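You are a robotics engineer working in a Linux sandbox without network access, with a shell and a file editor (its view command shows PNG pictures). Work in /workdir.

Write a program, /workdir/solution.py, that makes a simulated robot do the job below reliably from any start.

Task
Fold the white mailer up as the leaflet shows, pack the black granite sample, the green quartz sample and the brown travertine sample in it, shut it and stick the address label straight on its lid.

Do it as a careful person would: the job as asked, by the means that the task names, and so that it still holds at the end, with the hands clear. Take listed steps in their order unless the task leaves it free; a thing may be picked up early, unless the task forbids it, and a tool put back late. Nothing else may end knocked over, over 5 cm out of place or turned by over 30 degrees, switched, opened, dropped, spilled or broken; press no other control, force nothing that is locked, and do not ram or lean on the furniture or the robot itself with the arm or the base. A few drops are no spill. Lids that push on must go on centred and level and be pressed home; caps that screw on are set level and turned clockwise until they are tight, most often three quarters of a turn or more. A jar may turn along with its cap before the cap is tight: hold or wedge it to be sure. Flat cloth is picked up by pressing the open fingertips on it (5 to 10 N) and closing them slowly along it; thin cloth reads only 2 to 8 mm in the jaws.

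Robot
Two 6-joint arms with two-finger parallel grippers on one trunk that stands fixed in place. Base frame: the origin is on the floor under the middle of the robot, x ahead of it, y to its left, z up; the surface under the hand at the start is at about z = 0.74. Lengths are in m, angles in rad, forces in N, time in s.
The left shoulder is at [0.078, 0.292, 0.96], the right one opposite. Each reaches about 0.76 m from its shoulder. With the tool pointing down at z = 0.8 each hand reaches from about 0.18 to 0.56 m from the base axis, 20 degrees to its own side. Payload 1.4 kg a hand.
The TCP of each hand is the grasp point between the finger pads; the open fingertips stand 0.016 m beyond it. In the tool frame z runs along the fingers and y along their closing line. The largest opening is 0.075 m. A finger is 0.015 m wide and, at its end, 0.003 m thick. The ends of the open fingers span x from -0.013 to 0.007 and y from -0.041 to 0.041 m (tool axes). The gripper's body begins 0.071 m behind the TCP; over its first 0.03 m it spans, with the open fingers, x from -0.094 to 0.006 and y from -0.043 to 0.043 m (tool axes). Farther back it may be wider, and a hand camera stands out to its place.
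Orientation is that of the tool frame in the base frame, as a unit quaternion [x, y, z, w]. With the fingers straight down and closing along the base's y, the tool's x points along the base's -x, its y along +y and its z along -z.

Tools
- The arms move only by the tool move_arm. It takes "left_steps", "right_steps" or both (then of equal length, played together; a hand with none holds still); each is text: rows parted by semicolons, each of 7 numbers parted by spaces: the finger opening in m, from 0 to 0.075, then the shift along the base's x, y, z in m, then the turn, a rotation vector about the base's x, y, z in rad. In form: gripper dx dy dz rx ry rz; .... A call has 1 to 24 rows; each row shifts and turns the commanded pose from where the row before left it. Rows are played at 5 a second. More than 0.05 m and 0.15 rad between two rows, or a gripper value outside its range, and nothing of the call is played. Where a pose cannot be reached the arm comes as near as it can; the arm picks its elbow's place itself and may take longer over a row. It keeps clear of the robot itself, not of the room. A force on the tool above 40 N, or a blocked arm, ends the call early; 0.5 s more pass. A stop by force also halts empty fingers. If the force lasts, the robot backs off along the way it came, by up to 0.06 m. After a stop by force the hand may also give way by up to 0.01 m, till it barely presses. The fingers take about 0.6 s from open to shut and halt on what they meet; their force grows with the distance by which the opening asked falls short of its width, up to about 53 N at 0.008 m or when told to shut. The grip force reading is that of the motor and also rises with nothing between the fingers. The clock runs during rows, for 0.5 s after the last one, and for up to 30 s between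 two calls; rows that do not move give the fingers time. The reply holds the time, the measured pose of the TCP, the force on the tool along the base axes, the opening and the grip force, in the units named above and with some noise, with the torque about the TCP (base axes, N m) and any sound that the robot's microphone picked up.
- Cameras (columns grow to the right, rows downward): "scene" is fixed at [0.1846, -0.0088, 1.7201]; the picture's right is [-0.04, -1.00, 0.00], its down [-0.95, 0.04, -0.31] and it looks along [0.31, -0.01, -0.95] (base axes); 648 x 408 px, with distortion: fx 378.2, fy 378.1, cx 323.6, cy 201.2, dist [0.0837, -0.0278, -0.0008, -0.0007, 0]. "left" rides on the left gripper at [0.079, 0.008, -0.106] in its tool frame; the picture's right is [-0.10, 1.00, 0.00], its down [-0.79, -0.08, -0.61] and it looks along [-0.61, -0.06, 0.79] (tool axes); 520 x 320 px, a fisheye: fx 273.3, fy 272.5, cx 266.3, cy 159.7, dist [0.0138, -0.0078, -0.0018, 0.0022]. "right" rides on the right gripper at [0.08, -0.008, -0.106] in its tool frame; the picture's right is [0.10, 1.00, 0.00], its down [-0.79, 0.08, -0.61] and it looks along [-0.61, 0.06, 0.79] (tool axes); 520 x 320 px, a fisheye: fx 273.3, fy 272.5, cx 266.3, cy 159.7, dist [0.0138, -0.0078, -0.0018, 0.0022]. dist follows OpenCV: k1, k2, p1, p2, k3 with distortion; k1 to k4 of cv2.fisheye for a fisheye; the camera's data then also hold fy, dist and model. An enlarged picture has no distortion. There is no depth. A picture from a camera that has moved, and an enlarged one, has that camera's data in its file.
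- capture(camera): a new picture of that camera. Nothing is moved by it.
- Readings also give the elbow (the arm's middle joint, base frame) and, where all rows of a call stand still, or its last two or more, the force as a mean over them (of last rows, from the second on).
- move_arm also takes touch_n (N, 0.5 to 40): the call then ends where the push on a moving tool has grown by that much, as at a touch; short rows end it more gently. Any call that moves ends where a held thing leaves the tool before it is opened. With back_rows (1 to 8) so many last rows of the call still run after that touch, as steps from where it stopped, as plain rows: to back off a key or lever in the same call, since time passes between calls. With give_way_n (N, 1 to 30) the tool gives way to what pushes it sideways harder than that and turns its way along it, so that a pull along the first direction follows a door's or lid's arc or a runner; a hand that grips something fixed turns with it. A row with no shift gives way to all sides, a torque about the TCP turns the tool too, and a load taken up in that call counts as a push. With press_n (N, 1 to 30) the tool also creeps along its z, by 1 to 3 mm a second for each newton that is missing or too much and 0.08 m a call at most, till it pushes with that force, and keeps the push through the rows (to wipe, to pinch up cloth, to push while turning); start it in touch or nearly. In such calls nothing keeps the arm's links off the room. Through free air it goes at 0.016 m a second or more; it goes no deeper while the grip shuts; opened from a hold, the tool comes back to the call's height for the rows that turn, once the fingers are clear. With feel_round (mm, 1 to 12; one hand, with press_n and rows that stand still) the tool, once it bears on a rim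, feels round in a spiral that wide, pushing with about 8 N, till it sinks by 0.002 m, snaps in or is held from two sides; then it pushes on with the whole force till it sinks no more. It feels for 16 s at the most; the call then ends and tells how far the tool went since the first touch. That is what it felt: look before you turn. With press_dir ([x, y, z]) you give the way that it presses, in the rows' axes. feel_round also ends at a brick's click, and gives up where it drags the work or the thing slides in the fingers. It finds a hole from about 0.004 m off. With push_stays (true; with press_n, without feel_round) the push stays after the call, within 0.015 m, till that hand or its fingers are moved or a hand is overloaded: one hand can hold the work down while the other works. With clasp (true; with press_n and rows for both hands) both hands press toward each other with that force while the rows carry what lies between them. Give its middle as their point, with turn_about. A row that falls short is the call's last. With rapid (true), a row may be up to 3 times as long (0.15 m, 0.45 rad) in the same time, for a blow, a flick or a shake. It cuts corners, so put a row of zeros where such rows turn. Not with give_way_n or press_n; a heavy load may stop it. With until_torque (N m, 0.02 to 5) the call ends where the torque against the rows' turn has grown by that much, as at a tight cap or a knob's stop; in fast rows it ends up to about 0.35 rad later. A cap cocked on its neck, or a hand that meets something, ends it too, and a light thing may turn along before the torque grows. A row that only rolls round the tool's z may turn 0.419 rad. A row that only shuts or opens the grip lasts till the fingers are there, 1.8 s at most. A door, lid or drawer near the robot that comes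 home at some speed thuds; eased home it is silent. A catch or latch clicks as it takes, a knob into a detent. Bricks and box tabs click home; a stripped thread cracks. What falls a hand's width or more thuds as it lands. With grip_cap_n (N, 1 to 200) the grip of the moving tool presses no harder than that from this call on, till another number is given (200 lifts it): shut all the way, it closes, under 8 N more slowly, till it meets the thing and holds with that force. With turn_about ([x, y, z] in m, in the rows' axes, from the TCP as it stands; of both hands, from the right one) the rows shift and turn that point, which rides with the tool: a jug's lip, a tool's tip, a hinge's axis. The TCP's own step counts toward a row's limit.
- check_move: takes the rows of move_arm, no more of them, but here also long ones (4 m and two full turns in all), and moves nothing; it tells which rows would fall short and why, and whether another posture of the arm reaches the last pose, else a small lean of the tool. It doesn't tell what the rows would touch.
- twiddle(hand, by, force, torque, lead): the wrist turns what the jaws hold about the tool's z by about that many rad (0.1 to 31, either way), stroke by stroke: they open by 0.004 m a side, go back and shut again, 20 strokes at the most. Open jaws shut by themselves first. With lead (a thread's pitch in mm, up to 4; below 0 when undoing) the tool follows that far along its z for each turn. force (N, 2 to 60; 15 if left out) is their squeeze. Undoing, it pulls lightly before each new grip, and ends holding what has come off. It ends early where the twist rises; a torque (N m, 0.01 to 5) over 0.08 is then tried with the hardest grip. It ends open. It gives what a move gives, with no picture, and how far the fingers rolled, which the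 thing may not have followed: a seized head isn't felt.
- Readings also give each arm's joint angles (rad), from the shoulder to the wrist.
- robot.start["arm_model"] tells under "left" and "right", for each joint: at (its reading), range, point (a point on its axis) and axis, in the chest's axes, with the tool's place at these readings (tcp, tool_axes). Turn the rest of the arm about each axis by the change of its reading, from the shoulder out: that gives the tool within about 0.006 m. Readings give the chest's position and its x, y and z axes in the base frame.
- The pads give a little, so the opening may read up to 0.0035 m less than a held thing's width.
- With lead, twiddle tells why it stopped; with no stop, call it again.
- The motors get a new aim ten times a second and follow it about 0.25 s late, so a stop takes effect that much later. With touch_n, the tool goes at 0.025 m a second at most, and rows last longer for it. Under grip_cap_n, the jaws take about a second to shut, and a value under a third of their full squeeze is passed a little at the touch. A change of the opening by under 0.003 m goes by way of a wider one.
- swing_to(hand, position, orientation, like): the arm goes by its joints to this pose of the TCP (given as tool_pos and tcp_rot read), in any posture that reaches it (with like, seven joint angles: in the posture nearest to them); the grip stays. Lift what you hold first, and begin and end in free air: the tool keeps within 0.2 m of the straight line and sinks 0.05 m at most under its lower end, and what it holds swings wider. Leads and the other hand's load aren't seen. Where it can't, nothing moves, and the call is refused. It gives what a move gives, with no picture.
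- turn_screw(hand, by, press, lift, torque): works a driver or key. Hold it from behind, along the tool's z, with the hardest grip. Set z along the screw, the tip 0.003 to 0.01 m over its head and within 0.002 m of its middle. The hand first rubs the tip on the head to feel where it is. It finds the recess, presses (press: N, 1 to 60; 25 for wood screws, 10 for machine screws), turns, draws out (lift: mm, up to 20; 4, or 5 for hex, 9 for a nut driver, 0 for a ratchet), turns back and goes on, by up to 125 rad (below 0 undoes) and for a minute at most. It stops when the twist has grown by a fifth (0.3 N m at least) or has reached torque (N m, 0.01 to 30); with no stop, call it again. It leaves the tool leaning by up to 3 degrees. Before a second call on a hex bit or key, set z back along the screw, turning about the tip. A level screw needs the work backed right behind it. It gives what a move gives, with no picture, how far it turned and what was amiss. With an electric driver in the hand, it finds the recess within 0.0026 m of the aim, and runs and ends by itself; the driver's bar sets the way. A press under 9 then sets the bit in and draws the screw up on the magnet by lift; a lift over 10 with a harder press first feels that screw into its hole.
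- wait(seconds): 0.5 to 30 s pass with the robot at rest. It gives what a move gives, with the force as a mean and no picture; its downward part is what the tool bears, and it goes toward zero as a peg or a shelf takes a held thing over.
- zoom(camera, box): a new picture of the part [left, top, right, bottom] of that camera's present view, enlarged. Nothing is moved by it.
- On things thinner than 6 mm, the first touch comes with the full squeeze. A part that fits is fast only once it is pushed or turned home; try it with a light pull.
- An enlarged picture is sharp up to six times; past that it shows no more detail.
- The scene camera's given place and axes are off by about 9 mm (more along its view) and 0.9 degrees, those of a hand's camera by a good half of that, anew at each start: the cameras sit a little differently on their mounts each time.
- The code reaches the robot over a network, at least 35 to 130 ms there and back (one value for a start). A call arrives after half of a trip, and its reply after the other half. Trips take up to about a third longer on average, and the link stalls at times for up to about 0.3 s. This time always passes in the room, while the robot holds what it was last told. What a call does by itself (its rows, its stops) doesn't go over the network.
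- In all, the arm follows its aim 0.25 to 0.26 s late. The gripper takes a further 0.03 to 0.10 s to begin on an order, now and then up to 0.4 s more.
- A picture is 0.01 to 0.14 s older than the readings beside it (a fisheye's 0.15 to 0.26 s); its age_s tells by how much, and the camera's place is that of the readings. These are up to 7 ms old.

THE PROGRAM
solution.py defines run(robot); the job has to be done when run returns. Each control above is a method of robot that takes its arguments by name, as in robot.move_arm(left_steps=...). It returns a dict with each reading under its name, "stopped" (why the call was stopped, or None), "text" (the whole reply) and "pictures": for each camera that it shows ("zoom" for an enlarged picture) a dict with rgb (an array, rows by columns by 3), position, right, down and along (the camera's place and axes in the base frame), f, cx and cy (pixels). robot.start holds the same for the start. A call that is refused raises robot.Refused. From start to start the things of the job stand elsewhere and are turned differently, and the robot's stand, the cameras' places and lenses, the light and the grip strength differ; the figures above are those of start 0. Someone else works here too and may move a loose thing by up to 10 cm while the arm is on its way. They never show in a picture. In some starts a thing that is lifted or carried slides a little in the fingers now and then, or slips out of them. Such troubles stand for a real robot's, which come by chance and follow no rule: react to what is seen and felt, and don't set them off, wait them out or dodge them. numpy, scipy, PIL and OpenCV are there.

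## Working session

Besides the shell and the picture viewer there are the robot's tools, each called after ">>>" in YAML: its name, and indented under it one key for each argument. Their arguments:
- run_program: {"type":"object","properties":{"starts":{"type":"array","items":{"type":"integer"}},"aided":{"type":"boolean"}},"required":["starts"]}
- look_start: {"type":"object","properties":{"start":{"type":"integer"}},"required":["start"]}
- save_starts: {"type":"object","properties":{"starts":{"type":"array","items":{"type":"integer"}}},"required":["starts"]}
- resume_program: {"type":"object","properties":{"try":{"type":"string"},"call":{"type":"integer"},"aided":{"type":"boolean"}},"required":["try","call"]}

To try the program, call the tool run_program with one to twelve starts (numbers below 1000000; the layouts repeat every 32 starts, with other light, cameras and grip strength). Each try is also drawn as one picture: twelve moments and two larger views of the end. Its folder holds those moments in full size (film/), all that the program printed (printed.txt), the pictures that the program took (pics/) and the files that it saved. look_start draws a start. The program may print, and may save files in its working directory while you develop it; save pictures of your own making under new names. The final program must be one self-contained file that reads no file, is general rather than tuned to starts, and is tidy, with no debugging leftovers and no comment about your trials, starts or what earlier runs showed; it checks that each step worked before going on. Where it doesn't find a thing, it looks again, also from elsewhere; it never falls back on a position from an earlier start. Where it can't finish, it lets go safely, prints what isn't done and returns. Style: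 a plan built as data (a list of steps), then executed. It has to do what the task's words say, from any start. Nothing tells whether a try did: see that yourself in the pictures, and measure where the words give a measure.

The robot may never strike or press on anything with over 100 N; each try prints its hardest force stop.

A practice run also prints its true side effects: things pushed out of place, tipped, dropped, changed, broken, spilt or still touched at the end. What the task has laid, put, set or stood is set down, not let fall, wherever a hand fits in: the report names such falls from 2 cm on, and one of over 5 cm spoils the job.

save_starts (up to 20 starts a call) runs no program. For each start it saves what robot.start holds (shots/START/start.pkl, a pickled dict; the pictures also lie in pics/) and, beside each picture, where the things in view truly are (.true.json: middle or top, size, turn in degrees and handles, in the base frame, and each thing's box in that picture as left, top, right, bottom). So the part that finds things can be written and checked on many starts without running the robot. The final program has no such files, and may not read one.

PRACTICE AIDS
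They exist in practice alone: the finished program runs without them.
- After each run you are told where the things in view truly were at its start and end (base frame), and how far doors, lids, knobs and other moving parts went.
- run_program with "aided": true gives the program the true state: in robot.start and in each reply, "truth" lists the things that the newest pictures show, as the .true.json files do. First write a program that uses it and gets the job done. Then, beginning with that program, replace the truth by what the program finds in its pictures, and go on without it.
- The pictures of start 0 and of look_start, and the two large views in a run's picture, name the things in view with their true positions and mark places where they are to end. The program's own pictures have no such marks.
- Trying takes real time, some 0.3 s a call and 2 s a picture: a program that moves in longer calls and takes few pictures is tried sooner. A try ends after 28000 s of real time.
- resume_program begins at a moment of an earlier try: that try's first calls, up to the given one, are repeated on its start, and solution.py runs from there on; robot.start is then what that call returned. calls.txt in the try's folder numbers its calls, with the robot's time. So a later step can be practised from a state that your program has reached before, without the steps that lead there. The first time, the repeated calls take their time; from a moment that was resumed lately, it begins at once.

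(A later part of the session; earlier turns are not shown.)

>>> run_program:
  starts: [48,49,52,53,55,36,42,44,47,50,54,59]
  aided: true

```text
start 48: the program ran to its end; ended at 943 s after 617 calls; force stops 2, the hardest at 40 N; side effects: sample box right side is still touched; sample box right inner is still touched; sample box left front ear is still touched; picture: runs/102_start48/film.png
truly, at the start (base frame, m): white mailer middle [0.381, 0.069, 0.741], turned -132.0 degrees; black granite sample middle [0.296, 0.322, 0.748], turned -125.0 degrees; white mailer inside top [0.383, 0.066, 0.743], turned -132.0 degrees; green quartz sample middle [0.404, 0.341, 0.748], turned 33.0 degrees; brown travertine sample middle [0.498, 0.314, 0.748], turned -80.0 degrees; address label middle [0.457, -0.216, 0.8], turned -90.0 degrees; white mailer left front ear middle [0.383, 0.206, 0.741], turned to -0.0 degrees (shut 90.0, open 0.0); white mailer front wall middle [0.313, 0.129, 0.741], turned to 0.0 degrees (shut 90.0, open 0.0); white mailer left outer wall middle [0.461, 0.159, 0.741], turned to -0.0 degrees (shut 90.0, open 0.0); white mailer left wall top middle [0.488, 0.189, 0.741], turned to 0.0 degrees (shut 90.0, open 0.0); white mailer right front ear middle [0.244, 0.051, 0.741], turned to -0.0 degrees (shut 90.0, open 0.0); white mailer left inner wall middle [0.515, 0.219, 0.741], turned to 0.0 degrees (shut 90.0, open 0.0); label feeder middle [0.492, -0.216, 0.77], turned -90.0 degrees; white mailer right outer wall middle [0.3, -0.022, 0.741], turned to -0.0 degrees (shut 90.0, open 0.0); white mailer left back ear middle [0.517, 0.086, 0.741], turned to 0.0 degrees (shut 90.0, open 0.0); white mailer right lid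 wing middle [0.449, -0.126, 0.741], turned to 0.0 degrees (shut 90.0, open 0.0)
truly, at the end (base frame, m): white mailer middle [0.427, 0.111, 0.742], turned -85.0 degrees; black granite sample middle [0.578, 0.378, 0.748], turned -82.0 degrees; green quartz sample middle [0.602, 0.201, 0.748], turned 79.0 degrees; brown travertine sample middle [0.572, 0.308, 0.748], turned -90.0 degrees; address label middle [0.457, -0.216, 0.8], turned -90.0 degrees; white mailer left back ear middle [0.454, 0.196, 0.78], turned to 83.8 degrees (shut 90.0, open 0.0); white mailer right back ear middle [0.469, 0.034, 0.781], turned to 89.6 degrees (shut 90.0, open 0.0); white mailer right wall top middle [0.434, 0.031, 0.817], turned to 79.8 degrees (shut 90.0, open 0.0); white mailer right inner wall middle [0.434, 0.034, 0.781], turned to 100.5 degrees (shut 90.0, open 0.0); white mailer right outer wall middle [0.434, 0.028, 0.779], turned to 89.9 degrees (shut 90.0, open 0.0); white mailer left front ear middle [0.39, 0.189, 0.777], turned to 87.1 degrees (shut 90.0, open 0.0); white mailer left outer wall middle [0.416, 0.231, 0.742], turned to 0.2 degrees (shut 90.0, open 0.0); white mailer right front ear middle [0.405, 0.029, 0.777], turned to 89.5 degrees (shut 90.0, open 0.0); white mailer right lid wing middle [0.507, 0.018, 0.867], turned to 0.5 degrees (shut 90.0, open 0.0); white mailer left wall top middle [0.412, 0.272, 0.742], turned to 0.7 degrees (shut 90.0, open 0.0); white mailer back wall middle [0.485, 0.116, 0.779], turned to 82.3 degrees (shut 90.0, open 0.0)
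truly, parts that move: white mailer left front ear turns from 90 (shut) to 0 (open) degrees: -0 at the start, -6.5 to 137.5 on the way, 87.1 at the end; white mailer front wall turns from 90 (shut) to 0 (open) degrees: 0 at the start, 0 to 132 on the way, 91.1 at the end; white mailer left outer wall turns from 90 (shut) to 0 (open) degrees: -0 at the start, -10.3 to 5.9 on the way, 0.2 at the end; white mailer left wall top turns from 90 (shut) to 0 (open) degrees: 0 at the start, -14.6 to 11.3 on the way, 0.7 at the end; white mailer right front ear turns from 90 (shut) to 0 (open) degrees: -0 at the start, -0 to 138.1 on the way, 89.5 at the end; white mailer left inner wall turns from 90 (shut) to 0 (open) degrees: 0 at the start, -20.5 to 12.3 on the way, 0.9 at the end; white mailer right outer wall turns from 90 (shut) to 0 (open) degrees: -0 at the start, -6.6 to 91.9 on the way, 89.9 at the end; white mailer left back ear turns from 90 (shut) to 0 (open) degrees: 0 at the start, -1.3 to 142.3 on the way, 83.8 at the end

start 49: the program ran to its end; ended at 1062 s after 655 calls; force stops 0; side effects: none; picture: runs/102_start49/film.png
truly, at the start (base frame, m): white mailer middle [0.358, -0.058, 0.741], turned -114.0 degrees; black granite sample middle [0.27, 0.217, 0.748], turned 46.0 degrees; white mailer inside top [0.362, -0.06, 0.743], turned -114.0 degrees; green quartz sample middle [0.472, 0.201, 0.748], turned -125.0 degrees; brown travertine sample middle [0.622, 0.114, 0.748], turned 18.0 degrees; address label middle [0.549, -0.371, 0.8], turned -80.0 degrees; white mailer right outer wall middle [0.31, -0.169, 0.741], turned to -0.0 degrees (shut 90.0, open 0.0); white mailer right back ear middle [0.399, -0.189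, 0.741], turned to 0.0 degrees (shut 90.0, open 0.0); white mailer right wall top middle [0.294, -0.206, 0.741], turned to 0.0 degrees (shut 90.0, open 0.0); white mailer left inner wall middle [0.439, 0.127, 0.741], turned to 0.0 degrees (shut 90.0, open 0.0); white mailer left wall top middle [0.423, 0.09, 0.741], turned to 0.0 degrees (shut 90.0, open 0.0); white mailer left front ear middle [0.317, 0.073, 0.741], turned to -0.0 degrees (shut 90.0, open 0.0); white mailer right inner wall middle [0.278, -0.243, 0.741], turned to 0.0 degrees (shut 90.0, open 0.0); white mailer back wall middle [0.442, -0.095, 0.741], turned to -0.0 degrees (shut 90.0, open 0.0); white mailer left outer wall middle [0.406, 0.053, 0.741], turned to -0.0 degrees (shut 90.0, open 0.0); white mailer right front ear middle [0.234, -0.117, 0.741], turned to -0.0 degrees (shut 90.0, open 0.0)
truly, at the end (base frame, m): white mailer middle [0.422, -0.063, 0.741], turned -92.0 degrees; address label middle [0.421, -0.082, 0.816], turned -92.0 degrees; white mailer right wall top middle [0.419, -0.143, 0.817], turned to 87.1 degrees (shut 90.0, open 0.0); white mailer right front ear middle [0.387, -0.141, 0.779], turned to 89.5 degrees (shut 90.0, open 0.0); label feeder middle [0.584, -0.365, 0.77], turned -80.0 degrees; white mailer right outer wall middle [0.419, -0.146, 0.779], turned to 89.6 degrees (shut 90.0, open 0.0); white mailer right inner wall middle [0.419, -0.139, 0.78], turned to 92.4 degrees (shut 90.0, open 0.0); white mailer right lid wing middle [0.427, -0.135, 0.786], turned to 89.2 degrees (shut 90.0, open 0.0); white mailer right back ear middle [0.451, -0.144, 0.779], turned to 89.5 degrees (shut 90.0, open 0.0); white mailer front wall middle [0.366, -0.06, 0.779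], turned to 86.2 degrees (shut 90.0, open 0.0); white mailer tuck flap middle [0.374, -0.061, 0.778], turned to 83.4 degrees (shut 90.0, open 0.0); white mailer lid middle [0.428, -0.063, 0.814], turned to 95.8 degrees (shut 90.0, open 0.0)
truly, parts that move: white mailer right outer wall turns from 90 (shut) to 0 (open) degrees: -0 at the start, -0.2 to 90.4 on the way, 89.6 at the end; white mailer right back ear turns from 90 (shut) to 0 (open) degrees: 0 at the start, 0 to 138.3 on the way, 89.5 at the end; white mailer right wall top turns from 90 (shut) to 0 (open) degrees: 0 at the start, 0 to 98.4 on the way, 87.1 at the end; white mailer left inner wall turns from 90 (shut) to 0 (open) degrees: 0 at the start, -11.6 to 110.1 on the way, 96.8 at the end; white mailer left wall top turns from 90 (shut) to 0 (open) degrees: 0 at the start, -11.1 to 98 on the way, 82.6 at the end; white mailer left front ear turns from 90 (shut) to 0 (open) degrees: -0 at the start, -0 to 159.3 on the way, 89.5 at the end; white mailer right inner wall turns from 90 (shut) to 0 (open) degrees: 0 at the start, 0 to 106 on the way, 92.4 at the end; white mailer back wall turns from 90 (shut) to 0 (open) degrees: -0 at the start, -0.6 to 126.4 on the way, 86.7 at the end

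start 52: the program ran to its end; ended at 1053 s after 649 calls; force stops 0; side effects: none; picture: runs/102_start52/film.png
truly, at the start (base frame, m): white mailer middle [0.386, -0.01, 0.741], turned -100.0 degrees; black granite sample middle [0.259, 0.16, 0.748], turned 62.0 degrees; white mailer inside top [0.389, -0.011, 0.743], turned -100.0 degrees; green quartz sample middle [0.568, 0.146, 0.748], turned -62.0 degrees; brown travertine sample middle [0.297, 0.248, 0.748], turned 48.0 degrees; address label middle [0.488, -0.304, 0.8], turned -119.0 degrees; white mailer left inner wall middle [0.419, 0.189, 0.741], turned to 0.0 degrees (shut 90.0, open 0.0); white mailer left wall top middle [0.413, 0.15, 0.741], turned to 0.0 degrees (shut 90.0, open 0.0); white mailer left front ear middle [0.314, 0.108, 0.741], turned to -0.0 degrees (shut 90.0, open 0.0); white mailer left outer wall middle [0.406, 0.109, 0.741], turned to -0.0 degrees (shut 90.0, open 0.0); white mailer right front ear middle [0.279, -0.097, 0.741], turned to -0.0 degrees (shut 90.0, open 0.0); white mailer right outer wall middle [0.365, -0.129, 0.741], turned to -0.0 degrees (shut 90.0, open 0.0); white mailer right wall top middle [0.358, -0.17, 0.741], turned to 0.0 degrees (shut 90.0, open 0.0); white mailer right inner wall middle [0.352, -0.209, 0.741], turned to 0.0 degrees (shut 90.0, open 0.0); white mailer front wall middle [0.296, 0.005, 0.741], turned to -0.0 degrees (shut 90.0, open 0.0); white mailer right back ear middle [0.457, -0.128, 0.741], turned to 0.0 degrees (shut 90.0, open 0.0)
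truly, at the end (base frame, m): white mailer middle [0.43, 0.067, 0.741], turned -93.0 degrees; address label middle [0.425, 0.047, 0.816], turned -93.0 degrees; label feeder middle [0.519, -0.321, 0.77], turned -119.0 degrees; white mailer left front ear middle [0.401, 0.149, 0.78], turned to 89.4 degrees (shut 90.0, open 0.0); white mailer left wall top middle [0.435, 0.147, 0.817], turned to 90.0 degrees (shut 90.0, open 0.0); white mailer left outer wall middle [0.435, 0.15, 0.779], turned to 89.6 degrees (shut 90.0, open 0.0); white mailer left inner wall middle [0.434, 0.143, 0.78], turned to 89.5 degrees (shut 90.0, open 0.0); white mailer left lid wing middle [0.439, 0.139, 0.786], turned to 89.2 degrees (shut 90.0, open 0.0); white mailer left back ear middle [0.465, 0.145, 0.778], turned to 89.5 degrees (shut 90.0, open 0.0); white mailer front wall middle [0.372, 0.07, 0.778], turned to 83.9 degrees (shut 90.0, open 0.0); white mailer tuck flap middle [0.38, 0.07, 0.778], turned to 85.6 degrees (shut 90.0, open 0.0); white mailer lid middle [0.433, 0.067, 0.814], turned to 93.7 degrees (shut 90.0, open 0.0)
truly, parts that move: white mailer left inner wall turns from 90 (shut) to 0 (open) degrees: 0 at the start, -12.2 to 110.9 on the way, 89.5 at the end; white mailer left wall top turns from 90 (shut) to 0 (open) degrees: 0 at the start, -11.2 to 93.4 on the way, 90 at the end; white mailer left front ear turns from 90 (shut) to 0 (open) degrees: -0 at the start, -0 to 157.1 on the way, 89.4 at the end; white mailer left outer wall turns from 90 (shut) to 0 (open) degrees: -0 at the start, -9.7 to 90.3 on the way, 89.6 at the end; white mailer right front ear turns from 90 (shut) to 0 (open) degrees: -0 at the start, -0 to 138.2 on the way, 89.4 at the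 end; white mailer right outer wall turns from 90 (shut) to 0 (open) degrees: -0 at the start, -0.4 to 91.5 on the way, 89.6 at the end; white mailer right wall top turns from 90 (shut) to 0 (open) degrees: 0 at the start, 0 to 98.1 on the way, 89.2 at the end; white mailer right inner wall turns from 90 (shut) to 0 (open) degrees: 0 at the start, 0 to 111.4 on the way, 90.3 at the end

start 53: the program ran to its end; ended at 358 s after 213 calls; force stops 0; side effects: none; picture: runs/102_start53/film.png
truly, at the start (base frame, m): white mailer middle [0.364, 0.072, 0.741], turned -107.0 degrees; black granite sample middle [0.421, 0.36, 0.748], turned -171.0 degrees; white mailer inside top [0.368, 0.071, 0.743], turned -107.0 degrees; green quartz sample middle [0.577, 0.276, 0.748], turned 5.0 degrees; brown travertine sample middle [0.531, 0.36, 0.748], turned 132.0 degrees; address label middle [0.491, -0.204, 0.8], turned -75.0 degrees; white mailer right front ear middle [0.248, -0.002, 0.741], turned to -0.0 degrees (shut 90.0, open 0.0); white mailer right outer wall middle [0.33, -0.044, 0.741], turned to -0.0 degrees (shut 90.0, open 0.0); white mailer right wall top middle [0.318, -0.083, 0.741], turned to 0.0 degrees (shut 90.0, open 0.0); white mailer right inner wall middle [0.307, -0.122, 0.741], turned to 0.0 degrees (shut 90.0, open 0.0); white mailer front wall middle [0.277, 0.098, 0.741], turned to -0.0 degrees (shut 90.0, open 0.0); white mailer right back ear middle [0.421, -0.053, 0.741], turned to 0.0 degrees (shut 90.0, open 0.0); white mailer left front ear middle [0.307, 0.197, 0.741], turned to -0.0 degrees (shut 90.0, open 0.0); white mailer left inner wall middle [0.421, 0.266, 0.741], turned to 0.0 degrees (shut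 90.0, open 0.0); white mailer left wall top middle [0.41, 0.227, 0.741], turned to 0.0 degrees (shut 90.0, open 0.0); white mailer left outer wall middle [0.398, 0.188, 0.741], turned to -0.0 degrees (shut 90.0, open 0.0)
truly, at the end (base frame, m): white mailer middle [0.327, 0.138, 0.787], turned -107.0 degrees; black granite sample middle [0.629, 0.359, 0.748], turned 97.0 degrees; white mailer inside top [0.331, 0.137, 0.784], turned -107.0 degrees; green quartz sample middle [0.577, 0.276, 0.748], turned 5.0 degrees; brown travertine sample middle [0.646, 0.275, 0.748], turned 88.0 degrees; address label middle [0.491, -0.204, 0.8], turned -75.0 degrees; white mailer left wall top middle [0.367, 0.295, 0.784], turned to -0.2 degrees (shut 90.0, open 0.0); white mailer left inner wall middle [0.375, 0.334, 0.782], turned to 0.0 degrees (shut 90.0, open 0.0); white mailer left outer wall middle [0.359, 0.255, 0.786], turned to -6.9 degrees (shut 90.0, open 0.0); white mailer right lid wing middle [0.452, -0.003, 0.742], turned to 1.3 degrees (shut 90.0, open 0.0); white mailer left front ear middle [0.347, 0.24, 0.859], turned to 0.1 degrees (shut 90.0, open 0.0); white mailer left back ear middle [0.424, 0.219, 0.746], turned to -1.4 degrees (shut 90.0, open 0.0); label feeder middle [0.525, -0.195, 0.77], turned -75.0 degrees; white mailer tuck flap middle [0.564, 0.068, 0.743], turned to 1.1 degrees (shut 90.0, open 0.0); white mailer left lid wing middle [0.51, 0.188, 0.746], turned to 0.1 degrees (shut 90.0, open 0.0); white mailer right back ear middle [0.364, 0.02, 0.742], turned to 0.3 degrees (shut 90.0, open 0.0)
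truly, parts that move: white mailer right front ear turns from 90 (shut) to 0 (open) degrees: -0 at the start, -0 to 0.7 on the way, 0.5 at the end; white mailer right outer wall turns from 90 (shut) to 0 (open) degrees: -0 at the start, -3.1 to 1.2 on the way, 1.2 at the end; white mailer right wall top turns from 90 (shut) to 0 (open) degrees: 0 at the start, -1.7 to 0.9 on the way, 0.9 at the end; white mailer right inner wall turns from 90 (shut) to 0 (open) degrees: 0 at the start, -1.4 to 1.3 on the way, -1.2 at the end; white mailer front wall turns from 90 (shut) to 0 (open) degrees: -0 at the start, -0.2 to 132.2 on the way, 77 at the end; white mailer right back ear turns from 90 (shut) to 0 (open) degrees: 0 at the start, 0 to 0.3 on the way, 0.3 at the end; white mailer left front ear turns from 90 (shut) to 0 (open) degrees: -0 at the start, -0 to 0.2 on the way, 0.1 at the end; white mailer left inner wall turns from 90 (shut) to 0 (open) degrees: 0 at the start, -19.8 to 21.2 on the way, 0 at the end

start 55: the program ran to its end; ended at 715 s after 405 calls; force stops 0; side effects: sample box left roll is still touched; picture: runs/102_start55/film.png
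truly, at the start (base frame, m): white mailer middle [0.386, -0.008, 0.741], turned -112.0 degrees; black granite sample middle [0.331, 0.189, 0.748], turned 120.0 degrees; white mailer inside top [0.39, -0.009, 0.743], turned -112.0 degrees; green quartz sample middle [0.425, 0.258, 0.748], turned 86.0 degrees; brown travertine sample middle [0.596, 0.222, 0.748], turned 155.0 degrees; address label middle [0.602, -0.274, 0.8], turned -94.0 degrees; white mailer right outer wall middle [0.34, -0.12, 0.741], turned to -0.0 degrees (shut 90.0, open 0.0); white mailer right front ear middle [0.263, -0.07, 0.741], turned to -0.0 degrees (shut 90.0, open 0.0); white mailer right wall top middle [0.325, -0.158, 0.741], turned to 0.0 degrees (shut 90.0, open 0.0); white mailer left front ear middle [0.342, 0.123, 0.741], turned to -0.0 degrees (shut 90.0, open 0.0); white mailer front wall middle [0.302, 0.027, 0.741], turned to -0.0 degrees (shut 90.0, open 0.0); white mailer right inner wall middle [0.309, -0.195, 0.741], turned to 0.0 degrees (shut 90.0, open 0.0); white mailer right back ear middle [0.43, -0.138, 0.741], turned to 0.0 degrees (shut 90.0, open 0.0); white mailer left inner wall middle [0.463, 0.179, 0.741], turned to 0.0 degrees (shut 90.0, open 0.0); white mailer left wall top middle [0.448, 0.142, 0.741], turned to 0.0 degrees (shut 90.0, open 0.0); white mailer back wall middle [0.471, -0.043, 0.741], turned to -0.0 degrees (shut 90.0, open 0.0)
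truly, at the end (base frame, m): white mailer middle [0.4, 0.011, 0.745], turned -83.0 degrees; black granite sample middle [0.465, 0.279, 0.748], turned 87.0 degrees; white mailer inside top [0.404, 0.012, 0.747], turned -83.0 degrees; green quartz sample middle [0.572, 0.136, 0.748], turned 73.0 degrees; brown travertine sample middle [0.596, 0.222, 0.748], turned 155.0 degrees; address label middle [0.602, -0.274, 0.8], turned -94.0 degrees; white mailer left inner wall middle [0.39, 0.089, 0.779], turned to 86.0 degrees (shut 90.0, open 0.0); white mailer left outer wall middle [0.39, 0.096, 0.779], turned to 89.6 degrees (shut 90.0, open 0.0); white mailer left back ear middle [0.422, 0.097, 0.779], turned to 89.5 degrees (shut 90.0, open 0.0); white mailer left front ear middle [0.357, 0.088, 0.78], turned to 89.4 degrees (shut 90.0, open 0.0); white mailer left wall top middle [0.39, 0.094, 0.816], turned to 93.9 degrees (shut 90.0, open 0.0); white mailer front wall middle [0.343, 0.006, 0.782], turned to 84.9 degrees (shut 90.0, open 0.0); white mailer back wall middle [0.456, 0.02, 0.783], turned to 85.8 degrees (shut 90.0, open 0.0); white mailer left lid wing middle [0.449, 0.124, 0.867], turned to 0.9 degrees (shut 90.0, open 0.0); white mailer lid middle [0.462, 0.025, 0.872], turned to -0.0 degrees (shut 90.0, open 0.0); white mailer right inner wall middle [0.41, -0.063, 0.787], turned to 89.7 degrees (shut 90.0, open 0.0)
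truly, parts that move: white mailer right outer wall turns from 90 (shut) to 0 (open) degrees: -0 at the start, -6.8 to 92.1 on the way, 89.6 at the end; white mailer right front ear turns from 90 (shut) to 0 (open) degrees: -0 at the start, -3.8 to 141.5 on the way, 89.4 at the end; white mailer right wall top turns from 90 (shut) to 0 (open) degrees: 0 at the start, -11.4 to 99.5 on the way, 89.8 at the end; white mailer left front ear turns from 90 (shut) to 0 (open) degrees: -0 at the start, -0 to 157.7 on the way, 89.4 at the end; white mailer front wall turns from 90 (shut) to 0 (open) degrees: -0 at the start, -0.1 to 130.7 on the way, 84.9 at the end; white mailer right inner wall turns from 90 (shut) to 0 (open) degrees: 0 at the start, -12.1 to 109.2 on the way, 89.7 at the end; white mailer right back ear turns from 90 (shut) to 0 (open) degrees: 0 at the start, -0.4 to 135.9 on the way, 89.4 at the end; white mailer left inner wall turns from 90 (shut) to 0 (open) degrees: 0 at the start, 0 to 111.5 on the way, 86 at the end

start 36: the program ran to its end; ended at 1085 s after 640 calls; force stops 0; side effects: none; picture: runs/102_start36/film.png
truly, at the start (base frame, m): white mailer middle [0.436, 0.118, 0.741], turned -158.0 degrees; black granite sample middle [0.342, 0.32, 0.748], turned 144.0 degrees; white mailer inside top [0.437, 0.115, 0.743], turned -158.0 degrees; green quartz sample middle [0.502, 0.363, 0.748], turned 91.0 degrees; brown travertine sample middle [0.637, 0.344, 0.748], turned -83.0 degrees; address label middle [0.455, -0.218, 0.8], turned -103.0 degrees; white mailer right inner wall middle [0.249, 0.042, 0.741], turned to 0.0 degrees (shut 90.0, open 0.0); white mailer right wall top middle [0.286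, 0.057, 0.741], turned to 0.0 degrees (shut 90.0, open 0.0); white mailer right outer wall middle [0.324, 0.072, 0.741], turned to -0.0 degrees (shut 90.0, open 0.0); white mailer right back ear middle [0.373, -0.005, 0.741], turned to 0.0 degrees (shut 90.0, open 0.0); white mailer right front ear middle [0.305, 0.162, 0.741], turned to -0.0 degrees (shut 90.0, open 0.0); white mailer front wall middle [0.401, 0.203, 0.741], turned to 0.0 degrees (shut 90.0, open 0.0); white mailer right lid wing middle [0.412, -0.087, 0.741], turned to 0.0 degrees (shut 90.0, open 0.0); white mailer back wall middle [0.47, 0.033, 0.741], turned to -0.0 degrees (shut 90.0, open 0.0); white mailer left front ear middle [0.498, 0.241, 0.741], turned to -0.0 degrees (shut 90.0, open 0.0); white mailer lid middle [0.504, -0.05, 0.741], turned to -0.0 degrees (shut 90.0, open 0.0)
truly, at the end (base frame, m): white mailer middle [0.441, 0.063, 0.741], turned -86.0 degrees; address label middle [0.439, 0.046, 0.815], turned -84.0 degrees; label feeder middle [0.49, -0.226, 0.77], turned -104.0 degrees; white mailer left wall top middle [0.435, 0.143, 0.817], turned to 89.1 degrees (shut 90.0, open 0.0); white mailer left front ear middle [0.403, 0.141, 0.779], turned to 89.5 degrees (shut 90.0, open 0.0); white mailer left outer wall middle [0.435, 0.147, 0.779], turned to 89.6 degrees (shut 90.0, open 0.0); white mailer left inner wall middle [0.435, 0.14, 0.78], turned to 90.4 degrees (shut 90.0, open 0.0); white mailer left lid wing middle [0.446, 0.136, 0.786], turned to 89.2 degrees (shut 90.0, open 0.0); white mailer left back ear middle [0.468, 0.146, 0.78], turned to 89.4 degrees (shut 90.0, open 0.0); white mailer front wall middle [0.385, 0.059, 0.779], turned to 86.2 degrees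 (shut 90.0, open 0.0); white mailer tuck flap middle [0.394, 0.06, 0.778], turned to 81.2 degrees (shut 90.0, open 0.0); white mailer lid middle [0.449, 0.064, 0.814], turned to 97.8 degrees (shut 90.0, open 0.0)
truly, parts that move: white mailer right inner wall turns from 90 (shut) to 0 (open) degrees: 0 at the start, -11.7 to 111.4 on the way, 97.5 at the end; white mailer right wall top turns from 90 (shut) to 0 (open) degrees: 0 at the start, -11.2 to 97.9 on the way, 81.9 at the end; white mailer right outer wall turns from 90 (shut) to 0 (open) degrees: -0 at the start, -6.7 to 90.3 on the way, 89.6 at the end; white mailer right back ear turns from 90 (shut) to 0 (open) degrees: 0 at the start, -1.6 to 136.3 on the way, 89.5 at the end; white mailer right front ear turns from 90 (shut) to 0 (open) degrees: -0 at the start, -0 to 135.7 on the way, 89.5 at the end; white mailer front wall turns from 90 (shut) to 0 (open) degrees: 0 at the start, 0 to 132.4 on the way, 86.2 at the end; white mailer right lid wing turns from 90 (shut) to 0 (open) degrees: 0 at the start, -0.6 to 97.9 on the way, 89.2 at the end; white mailer back wall turns from 90 (shut) to 0 (open) degrees: -0 at the start, -0.7 to 126.2 on the way, 84.7 at the end

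start 42: the program ran to its end; ended at 1057 s after 646 calls; force stops 0; side effects: none; picture: runs/102_start42/film.png
truly, at the start (base frame, m): white mailer middle [0.348, -0.002, 0.741], turned -69.0 degrees; black granite sample middle [0.242, 0.345, 0.748], turned 36.0 degrees; white mailer inside top [0.351, -0.001, 0.743], turned -69.0 degrees; green quartz sample middle [0.37, 0.265, 0.748], turned -57.0 degrees; brown travertine sample middle [0.547, 0.289, 0.748], turned -76.0 degrees; address label middle [0.505, -0.19, 0.8], turned -118.0 degrees; white mailer front wall middle [0.262, -0.035, 0.741], turned to 0.0 degrees (shut 90.0, open 0.0); white mailer left inner wall middle [0.276, 0.187, 0.741], turned to 0.0 degrees (shut 90.0, open 0.0); white mailer left front ear middle [0.226, 0.063, 0.741], turned to -0.0 degrees (shut 90.0, open 0.0); white mailer left wall top middle [0.29, 0.149, 0.741], turned to 0.0 degrees (shut 90.0, open 0.0); white mailer right front ear middle [0.3, -0.132, 0.741], turned to -0.0 degrees (shut 90.0, open 0.0); white mailer left outer wall middle [0.304, 0.111, 0.741], turned to -0.0 degrees (shut 90.0, open 0.0); white mailer left back ear middle [0.395, 0.127, 0.741], turned to 0.0 degrees (shut 90.0, open 0.0); white mailer right outer wall middle [0.391, -0.115, 0.741], turned to -0.0 degrees (shut 90.0, open 0.0); white mailer back wall middle [0.433, 0.03, 0.741], turned to -0.0 degrees (shut 90.0, open 0.0); white mailer right wall top middle [0.405, -0.154, 0.741], turned to 0.0 degrees (shut 90.0, open 0.0)
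truly, at the end (base frame, m): white mailer middle [0.429, 0.064, 0.741], turned -86.0 degrees; address label middle [0.431, 0.045, 0.817], turned -85.0 degrees; white mailer left wall top middle [0.424, 0.144, 0.817], turned to 86.2 degrees (shut 90.0, open 0.0); white mailer left front ear middle [0.39, 0.142, 0.78], turned to 89.4 degrees (shut 90.0, open 0.0); white mailer left outer wall middle [0.424, 0.147, 0.779], turned to 89.6 degrees (shut 90.0, open 0.0); white mailer left inner wall middle [0.424, 0.14, 0.78], turned to 93.3 degrees (shut 90.0, open 0.0); white mailer left lid wing middle [0.433, 0.137, 0.786], turned to 89.2 degrees (shut 90.0, open 0.0); white mailer left back ear middle [0.456, 0.146, 0.779], turned to 89.5 degrees (shut 90.0, open 0.0); label feeder middle [0.536, -0.206, 0.77], turned -117.0 degrees; white mailer front wall middle [0.371, 0.06, 0.778], turned to 83.7 degrees (shut 90.0, open 0.0); white mailer tuck flap middle [0.381, 0.061, 0.778], turned to 82.7 degrees (shut 90.0, open 0.0); white mailer lid middle [0.436, 0.064, 0.814], turned to 96.4 degrees (shut 90.0, open 0.0)
truly, parts that move: white mailer front wall turns from 90 (shut) to 0 (open) degrees: 0 at the start, -0.1 to 132.6 on the way, 83.7 at the end; white mailer left inner wall turns from 90 (shut) to 0 (open) degrees: 0 at the start, 0 to 111 on the way, 93.3 at the end; white mailer left front ear turns from 90 (shut) to 0 (open) degrees: -0 at the start, -0 to 156.1 on the way, 89.4 at the end; white mailer left wall top turns from 90 (shut) to 0 (open) degrees: 0 at the start, 0 to 92.5 on the way, 86.2 at the end; white mailer right front ear turns from 90 (shut) to 0 (open) degrees: -0 at the start, -0 to 137.9 on the way, 89.4 at the end; white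 mailer left outer wall turns from 90 (shut) to 0 (open) degrees: -0 at the start, -0.3 to 90.5 on the way, 89.6 at the end; white mailer left back ear turns from 90 (shut) to 0 (open) degrees: 0 at the start, 0 to 151.1 on the way, 89.5 at the end; white mailer right outer wall turns from 90 (shut) to 0 (open) degrees: -0 at the start, -6.6 to 91.2 on the way, 89.6 at the end

start 44: the program ran to its end; ended at 971 s after 572 calls; force stops 0; side effects: none; picture: runs/102_start44/film.png
truly, at the start (base frame, m): white mailer middle [0.388, -0.075, 0.741], turned -77.0 degrees; black granite sample middle [0.343, 0.238, 0.748], turned 100.0 degrees; white mailer inside top [0.392, -0.074, 0.743], turned -77.0 degrees; green quartz sample middle [0.49, 0.26, 0.748], turned -29.0 degrees; brown travertine sample middle [0.6, 0.201, 0.748], turned 55.0 degrees; address label middle [0.621, -0.328, 0.8], turned -96.0 degrees; white mailer front wall middle [0.299, -0.095, 0.741], turned to -0.0 degrees (shut 90.0, open 0.0); white mailer left front ear middle [0.277, 0.006, 0.741], turned to -0.0 degrees (shut 90.0, open 0.0); white mailer right front ear middle [0.323, -0.197, 0.741], turned to -0.0 degrees (shut 90.0, open 0.0); white mailer left outer wall middle [0.361, 0.043, 0.741], turned to -0.0 degrees (shut 90.0, open 0.0); white mailer left wall top middle [0.351, 0.083, 0.741], turned to 0.0 degrees (shut 90.0, open 0.0); white mailer right outer wall middle [0.415, -0.193, 0.741], turned to -0.0 degrees (shut 90.0, open 0.0); white mailer back wall middle [0.477, -0.054, 0.741], turned to -0.0 degrees (shut 90.0, open 0.0); white mailer left inner wall middle [0.342, 0.122, 0.741], turned to 0.0 degrees (shut 90.0, open 0.0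); white mailer right wall top middle [0.424, -0.233, 0.741], turned to 0.0 degrees (shut 90.0, open 0.0); white mailer left back ear middle [0.452, 0.047, 0.741], turned to 0.0 degrees (shut 90.0, open 0.0)
truly, at the end (base frame, m): white mailer middle [0.436, -0.062, 0.741], turned -92.0 degrees; address label middle [0.431, -0.084, 0.815], turned -91.0 degrees; white mailer right wall top middle [0.434, -0.143, 0.817], turned to 88.3 degrees (shut 90.0, open 0.0); white mailer right front ear middle [0.4, -0.141, 0.78], turned to 89.4 degrees (shut 90.0, open 0.0); white mailer right outer wall middle [0.433, -0.146, 0.779], turned to 89.6 degrees (shut 90.0, open 0.0); white mailer right inner wall middle [0.434, -0.139, 0.78], turned to 91.2 degrees (shut 90.0, open 0.0); white mailer right lid wing middle [0.443, -0.135, 0.786], turned to 89.2 degrees (shut 90.0, open 0.0); white mailer right back ear middle [0.466, -0.144, 0.779], turned to 89.4 degrees (shut 90.0, open 0.0); label feeder middle [0.656, -0.332, 0.77], turned -96.0 degrees; white mailer front wall middle [0.379, -0.06, 0.778], turned to 84.3 degrees (shut 90.0, open 0.0); white mailer tuck flap middle [0.388, -0.061, 0.778], turned to 82.3 degrees (shut 90.0, open 0.0); white mailer lid middle [0.443, -0.063, 0.814], turned to 96.7 degrees (shut 90.0, open 0.0)
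truly, parts that move: white mailer front wall turns from 90 (shut) to 0 (open) degrees: -0 at the start, -0 to 132.9 on the way, 84.3 at the end; white mailer left front ear turns from 90 (shut) to 0 (open) degrees: -0 at the start, -0 to 155.4 on the way, 89.4 at the end; white mailer right front ear turns from 90 (shut) to 0 (open) degrees: -0 at the start, -0 to 137.6 on the way, 89.4 at the end; white mailer left outer wall turns from 90 (shut) to 0 (open) degrees: -0 at the start, -6.7 to 90.3 on the way, 89.6 at the end; white mailer left wall top turns from 90 (shut) to 0 (open) degrees: 0 at the start, -11.2 to 94.7 on the way, 88.3 at the end; white mailer right outer wall turns from 90 (shut) to 0 (open) degrees: -0 at the start, -0 to 91.6 on the way, 89.6 at the end; white mailer back wall turns from 90 (shut) to 0 (open) degrees: -0 at the start, -0.7 to 125.6 on the way, 85.8 at the end; white mailer left inner wall turns from 90 (shut) to 0 (open) degrees: 0 at the start, -11.7 to 111.1 on the way, 91.1 at the end

start 47: the program ran to its end; ended at 1129 s after 733 calls; force stops 0; side effects: none; picture: runs/102_start47/film.png
truly, at the start (base frame, m): white mailer middle [0.539, -0.141, 0.741], turned 36.0 degrees; black granite sample middle [0.397, 0.21, 0.748], turned -18.0 degrees; white mailer inside top [0.536, -0.138, 0.743], turned 36.0 degrees; green quartz sample middle [0.499, 0.185, 0.748], turned 11.0 degrees; brown travertine sample middle [0.614, 0.116, 0.748], turned 175.0 degrees; address label middle [0.583, -0.346, 0.8], turned -93.0 degrees; white mailer left back ear middle [0.402, -0.129, 0.741], turned to 0.0 degrees (shut 90.0, open 0.0); white mailer left lid wing middle [0.352, -0.053, 0.741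], turned to 0.0 degrees (shut 90.0, open 0.0); white mailer left inner wall middle [0.375, -0.26, 0.741], turned to 0.0 degrees (shut 90.0, open 0.0); white mailer left wall top middle [0.408, -0.236, 0.741], turned to 0.0 degrees (shut 90.0, open 0.0); white mailer left outer wall middle [0.441, -0.212, 0.741], turned to -0.0 degrees (shut 90.0, open 0.0); white mailer back wall middle [0.485, -0.067, 0.741], turned to -0.0 degrees (shut 90.0, open 0.0); white mailer lid middle [0.432, 0.006, 0.741], turned to -0.0 degrees (shut 90.0, open 0.0); white mailer left front ear middle [0.507, -0.275, 0.741], turned to -0.0 degrees (shut 90.0, open 0.0); white mailer tuck flap middle [0.382, 0.076, 0.741], turned to -0.0 degrees (shut 90.0, open 0.0); white mailer front wall middle [0.592, -0.215, 0.741], turned to 0.0 degrees (shut 90.0, open 0.0)
truly, at the end (base frame, m): white mailer middle [0.438, 0.062, 0.741], turned -83.0 degrees; address label middle [0.439, 0.041, 0.815], turned -82.0 degrees; white mailer left wall top middle [0.428, 0.142, 0.817], turned to 85.6 degrees (shut 90.0, open 0.0); white mailer left front ear middle [0.395, 0.137, 0.78], turned to 89.4 degrees (shut 90.0, open 0.0); white mailer left outer wall middle [0.428, 0.145, 0.779], turned to 89.6 degrees (shut 90.0, open 0.0); white mailer left inner wall middle [0.429, 0.138, 0.78], turned to 93.9 degrees (shut 90.0, open 0.0); white mailer left lid wing middle [0.439, 0.135, 0.786], turned to 89.2 degrees (shut 90.0, open 0.0); white mailer left back ear middle [0.461, 0.145, 0.779], turned to 89.4 degrees (shut 90.0, open 0.0); label feeder middle [0.619, -0.348, 0.77], turned -93.0 degrees; white mailer front wall middle [0.38, 0.055, 0.778], turned to 83.4 degrees (shut 90.0, open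 0.0); white mailer lid middle [0.446, 0.063, 0.814], turned to 97.2 degrees (shut 90.0, open 0.0); white mailer tuck flap middle [0.39, 0.056, 0.778], turned to 81.8 degrees (shut 90.0, open 0.0)
truly, parts that move: white mailer left back ear turns from 90 (shut) to 0 (open) degrees: 0 at the start, 0 to 151.9 on the way, 89.4 at the end; white mailer left lid wing turns from 90 (shut) to 0 (open) degrees: 0 at the start, 0 to 89.2 on the way, 89.2 at the end; white mailer left inner wall turns from 90 (shut) to 0 (open) degrees: 0 at the start, 0 to 110.9 on the way, 93.9 at the end; white mailer left wall top turns from 90 (shut) to 0 (open) degrees: 0 at the start, 0 to 91.3 on the way, 85.6 at the end; white mailer left outer wall turns from 90 (shut) to 0 (open) degrees: -0 at the start, -0.2 to 90.4 on the way, 89.6 at the end; white mailer back wall turns from 90 (shut) to 0 (open) degrees: -0 at the start, -0.8 to 126.6 on the way, 85.3 at the end; white mailer lid turns from 90 (shut) to 0 (open) degrees: -0 at the start, -0 to 97.2 on the way, 97.2 at the end; white mailer left front ear turns from 90 (shut) to 0 (open) degrees: -0 at the start, -0.1 to 153.7 on the way, 89.4 at the end

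start 50: the program ran to its end; ended at 826 s after 494 calls; force stops 0; side effects: sample granite on the floor; sample granite was dropped, not set down; picture: runs/102_start50/film.png
truly, at the start (base frame, m): white mailer middle [0.391, 0.032, 0.741], turned -102.0 degrees; black granite sample middle [0.327, 0.311, 0.748], turned 115.0 degrees; white mailer inside top [0.395, 0.031, 0.743], turned -102.0 degrees; green quartz sample middle [0.541, 0.268, 0.748], turned -73.0 degrees; brown travertine sample middle [0.279, 0.231, 0.748], turned -77.0 degrees; address label middle [0.521, -0.267, 0.8], turned -89.0 degrees; white mailer right front ear middle [0.281, -0.051, 0.741], turned to -0.0 degrees (shut 90.0, open 0.0); white mailer front wall middle [0.302, 0.051, 0.741], turned to -0.0 degrees (shut 90.0, open 0.0); white mailer right outer wall middle [0.366, -0.086, 0.741], turned to -0.0 degrees (shut 90.0, open 0.0); white mailer right wall top middle [0.357, -0.126, 0.741], turned to 0.0 degrees (shut 90.0, open 0.0); white mailer right inner wall middle [0.349, -0.166, 0.741], turned to 0.0 degrees (shut 90.0, open 0.0); white mailer left inner wall middle [0.432, 0.23, 0.741], turned to 0.0 degrees (shut 90.0, open 0.0); white mailer left front ear middle [0.324, 0.153, 0.741], turned to -0.0 degrees (shut 90.0, open 0.0); white mailer left wall top middle [0.424, 0.191, 0.741], turned to 0.0 degrees (shut 90.0, open 0.0); white mailer right back ear middle [0.457, -0.088, 0.741], turned to 0.0 degrees (shut 90.0, open 0.0); white mailer left outer wall middle [0.416, 0.151, 0.741], turned to -0.0 degrees (shut 90.0, open 0.0)
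truly, at the end (base frame, m): white mailer middle [0.401, 0.05, 0.741], turned -89.0 degrees; white mailer inside top [0.405, 0.05, 0.743], turned -89.0 degrees; green quartz sample middle [0.505, 0.32, 0.748], turned -89.0 degrees; brown travertine sample middle [0.599, 0.308, 0.748], turned 0.0 degrees; address label middle [0.521, -0.267, 0.8], turned -89.0 degrees; white mailer left lid wing middle [0.463, 0.15, 0.868], turned to -0.5 degrees (shut 90.0, open 0.0); white mailer left wall top middle [0.4, 0.13, 0.816], turned to 91.5 degrees (shut 90.0, open 0.0); white mailer left front ear middle [0.367, 0.13, 0.78], turned to 89.4 degrees (shut 90.0, open 0.0); white mailer left outer wall middle [0.4, 0.133, 0.779], turned to 89.6 degrees (shut 90.0, open 0.0); label feeder middle [0.556, -0.267, 0.77], turned -89.0 degrees; white mailer left inner wall middle [0.4, 0.126, 0.779], turned to 88.0 degrees (shut 90.0, open 0.0); white mailer left back ear middle [0.432, 0.13, 0.779], turned to 89.4 degrees (shut 90.0, open 0.0); white mailer front wall middle [0.343, 0.049, 0.778], turned to 84.8 degrees (shut 90.0, open 0.0); white mailer tuck flap middle [0.47, 0.05, 0.955], turned to 0.9 degrees (shut 90.0, open 0.0); white mailer lid middle [0.464, 0.05, 0.869], turned to -0.3 degrees (shut 90.0, open 0.0); white mailer right lid wing middle [0.465, -0.049, 0.868], turned to -0.0 degrees (shut 90.0, open 0.0)
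truly, parts that move: white mailer right front ear turns from 90 (shut) to 0 (open) degrees: -0 at the start, -0 to 141.1 on the way, 89.4 at the end; white mailer front wall turns from 90 (shut) to 0 (open) degrees: -0 at the start, -0.1 to 130 on the way, 84.8 at the end; white mailer right outer wall turns from 90 (shut) to 0 (open) degrees: -0 at the start, -10.2 to 91.4 on the way, 89.6 at the end; white mailer right wall top turns from 90 (shut) to 0 (open) degrees: 0 at the start, -11 to 98.2 on the way, 89.3 at the end; white mailer right inner wall turns from 90 (shut) to 0 (open) degrees: 0 at the start, -11.5 to 108.8 on the way, 90.1 at the end; white mailer left inner wall turns from 90 (shut) to 0 (open) degrees: 0 at the start, 0 to 111.7 on the way, 88 at the end; white mailer left front ear turns from 90 (shut) to 0 (open) degrees: -0 at the start, -0 to 158 on the way, 89.4 at the end; white mailer left wall top turns from 90 (shut) to 0 (open) degrees: 0 at the start, -0.1 to 95.3 on the way, 91.5 at the end

start 54: the program ran to its end; ended at 1106 s after 689 calls; force stops 0; side effects: none; picture: runs/102_start54/film.png
truly, at the start (base frame, m): white mailer middle [0.349, -0.029, 0.741], turned -84.0 degrees; black granite sample middle [0.231, 0.171, 0.748], turned 36.0 degrees; white mailer inside top [0.353, -0.029, 0.743], turned -84.0 degrees; green quartz sample middle [0.439, 0.231, 0.748], turned -71.0 degrees; brown travertine sample middle [0.586, 0.187, 0.748], turned -57.0 degrees; address label middle [0.467, -0.244, 0.8], turned -115.0 degrees; white mailer right front ear middle [0.271, -0.142, 0.741], turned to -0.0 degrees (shut 90.0, open 0.0); white mailer right outer wall middle [0.362, -0.149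, 0.741], turned to -0.0 degrees (shut 90.0, open 0.0); white mailer front wall middle [0.258, -0.039, 0.741], turned to -0.0 degrees (shut 90.0, open 0.0); white mailer left wall top middle [0.331, 0.132, 0.741], turned to 0.0 degrees (shut 90.0, open 0.0); white mailer right wall top middle [0.367, -0.19, 0.741], turned to 0.0 degrees (shut 90.0, open 0.0); white mailer left inner wall middle [0.327, 0.172, 0.741], turned to 0.0 degrees (shut 90.0, open 0.0); white mailer left outer wall middle [0.336, 0.091, 0.741], turned to -0.0 degrees (shut 90.0, open 0.0); white mailer left front ear middle [0.248, 0.064, 0.741], turned to -0.0 degrees (shut 90.0, open 0.0); white mailer right back ear middle [0.45, -0.122, 0.741], turned to 0.0 degrees (shut 90.0, open 0.0); white mailer right inner wall middle [0.371, -0.23, 0.741], turned to 0.0 degrees (shut 90.0, open 0.0)
truly, at the end (base frame, m): white mailer middle [0.442, 0.064, 0.741], turned -82.0 degrees; address label middle [0.439, 0.045, 0.815], turned -82.0 degrees; label feeder middle [0.5, -0.259, 0.77], turned -115.0 degrees; white mailer left wall top middle [0.43, 0.144, 0.817], turned to 89.6 degrees (shut 90.0, open 0.0); white mailer left front ear middle [0.398, 0.139, 0.779], turned to 89.4 degrees (shut 90.0, open 0.0); white mailer left outer wall middle [0.43, 0.147, 0.779], turned to 89.6 degrees (shut 90.0, open 0.0); white mailer left inner wall middle [0.431, 0.14, 0.78], turned to 89.8 degrees (shut 90.0, open 0.0); white mailer left lid wing middle [0.441, 0.138, 0.786], turned to 89.2 degrees (shut 90.0, open 0.0); white mailer left back ear middle [0.463, 0.149, 0.78], turned to 89.4 degrees (shut 90.0, open 0.0); white mailer front wall middle [0.385, 0.056, 0.779], turned to 85.5 degrees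 (shut 90.0, open 0.0); white mailer lid middle [0.45, 0.066, 0.814], turned to 97.5 degrees (shut 90.0, open 0.0); white mailer tuck flap middle [0.395, 0.058, 0.778], turned to 81.5 degrees (shut 90.0, open 0.0)
truly, parts that move: white mailer right front ear turns from 90 (shut) to 0 (open) degrees: -0 at the start, -0 to 136.5 on the way, 89.4 at the end; white mailer right outer wall turns from 90 (shut) to 0 (open) degrees: -0 at the start, -0.4 to 90.5 on the way, 89.6 at the end; white mailer front wall turns from 90 (shut) to 0 (open) degrees: -0 at the start, -0.2 to 133.1 on the way, 85.5 at the end; white mailer left wall top turns from 90 (shut) to 0 (open) degrees: 0 at the start, -11.3 to 97.1 on the way, 89.6 at the end; white mailer right wall top turns from 90 (shut) to 0 (open) degrees: 0 at the start, 0 to 97.9 on the way, 83.9 at the end; white mailer left inner wall turns from 90 (shut) to 0 (open) degrees: 0 at the start, -11.8 to 111.5 on the way, 89.8 at the end; white mailer left outer wall turns from 90 (shut) to 0 (open) degrees: -0 at the start, -9.6 to 90.5 on the way, 89.6 at the end; white mailer left front ear turns from 90 (shut) to 0 (open) degrees: -0 at the start, -0 to 159.7 on the way, 89.4 at the end

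start 59: the program ran to its end; ended at 1111 s after 664 calls; force stops 0; side effects: none; picture: runs/102_start59/film.png
truly, at the start (base frame, m): white mailer middle [0.443, -0.024, 0.741], turned -106.0 degrees; black granite sample middle [0.39, 0.256, 0.748], turned 143.0 degrees; white mailer inside top [0.447, -0.025, 0.743], turned -106.0 degrees; green quartz sample middle [0.375, 0.166, 0.748], turned 105.0 degrees; brown travertine sample middle [0.595, 0.26, 0.748], turned -138.0 degrees; address label middle [0.617, -0.262, 0.8], turned -79.0 degrees; white mailer right front ear middle [0.327, -0.098, 0.741], turned to -0.0 degrees (shut 90.0, open 0.0); white mailer right outer wall middle [0.409, -0.14, 0.741], turned to -0.0 degrees (shut 90.0, open 0.0); white mailer right wall top middle [0.397, -0.179, 0.741], turned to 0.0 degrees (shut 90.0, open 0.0); white mailer front wall middle [0.355, 0.002, 0.741], turned to -0.0 degrees (shut 90.0, open 0.0); white mailer right inner wall middle [0.386, -0.218, 0.741], turned to 0.0 degrees (shut 90.0, open 0.0); white mailer left front ear middle [0.386, 0.101, 0.741], turned to -0.0 degrees (shut 90.0, open 0.0); white mailer left inner wall middle [0.5, 0.17, 0.741], turned to 0.0 degrees (shut 90.0, open 0.0); white mailer left wall top middle [0.489, 0.131, 0.741], turned to 0.0 degrees (shut 90.0, open 0.0); white mailer right back ear middle [0.5, -0.149, 0.741], turned to 0.0 degrees (shut 90.0, open 0.0); white mailer left outer wall middle [0.477, 0.092, 0.741], turned to -0.0 degrees (shut 90.0, open 0.0)
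truly, at the end (base frame, m): white mailer middle [0.439, 0.062, 0.741], turned -86.0 degrees; address label middle [0.44, 0.044, 0.816], turned -84.0 degrees; white mailer left wall top middle [0.433, 0.142, 0.817], turned to 89.0 degrees (shut 90.0, open 0.0); white mailer left front ear middle [0.402, 0.139, 0.778], turned to 89.5 degrees (shut 90.0, open 0.0); white mailer left outer wall middle [0.432, 0.145, 0.779], turned to 89.6 degrees (shut 90.0, open 0.0); white mailer left inner wall middle [0.433, 0.138, 0.78], turned to 90.5 degrees (shut 90.0, open 0.0); white mailer left lid wing middle [0.441, 0.135, 0.786], turned to 89.2 degrees (shut 90.0, open 0.0); white mailer left back ear middle [0.465, 0.144, 0.779], turned to 89.5 degrees (shut 90.0, open 0.0); white mailer front wall middle [0.384, 0.057, 0.779], turned to 88.0 degrees (shut 90.0, open 0.0); white mailer tuck flap middle [0.39, 0.058, 0.778], turned to 83.6 degrees (shut 90.0, open 0.0); white mailer lid middle [0.445, 0.062, 0.814], turned to 95.6 degrees (shut 90.0, open 0.0); label feeder middle [0.652, -0.256, 0.77], turned -79.0 degrees
truly, parts that move: white mailer right front ear turns from 90 (shut) to 0 (open) degrees: -0 at the start, -5.1 to 139.2 on the way, 89.5 at the end; white mailer right outer wall turns from 90 (shut) to 0 (open) degrees: -0 at the start, -6.6 to 90.5 on the way, 89.6 at the end; white mailer right wall top turns from 90 (shut) to 0 (open) degrees: 0 at the start, -11.8 to 90.3 on the way, 89.1 at the end; white mailer front wall turns from 90 (shut) to 0 (open) degrees: -0 at the start, -0.1 to 131.5 on the way, 88 at the end; white mailer right inner wall turns from 90 (shut) to 0 (open) degrees: 0 at the start, -13.2 to 111.9 on the way, 90.3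 at the end; white mailer left front ear turns from 90 (shut) to 0 (open) degrees: -0 at the start, -0.1 to 162.4 on the way, 89.5 at the end; white mailer left inner wall turns from 90 (shut) to 0 (open) degrees: 0 at the start, 0 to 111.6 on the way, 90.5 at the end; white mailer left wall top turns from 90 (shut) to 0 (open) degrees: 0 at the start, 0 to 97.6 on the way, 89 at the end
```

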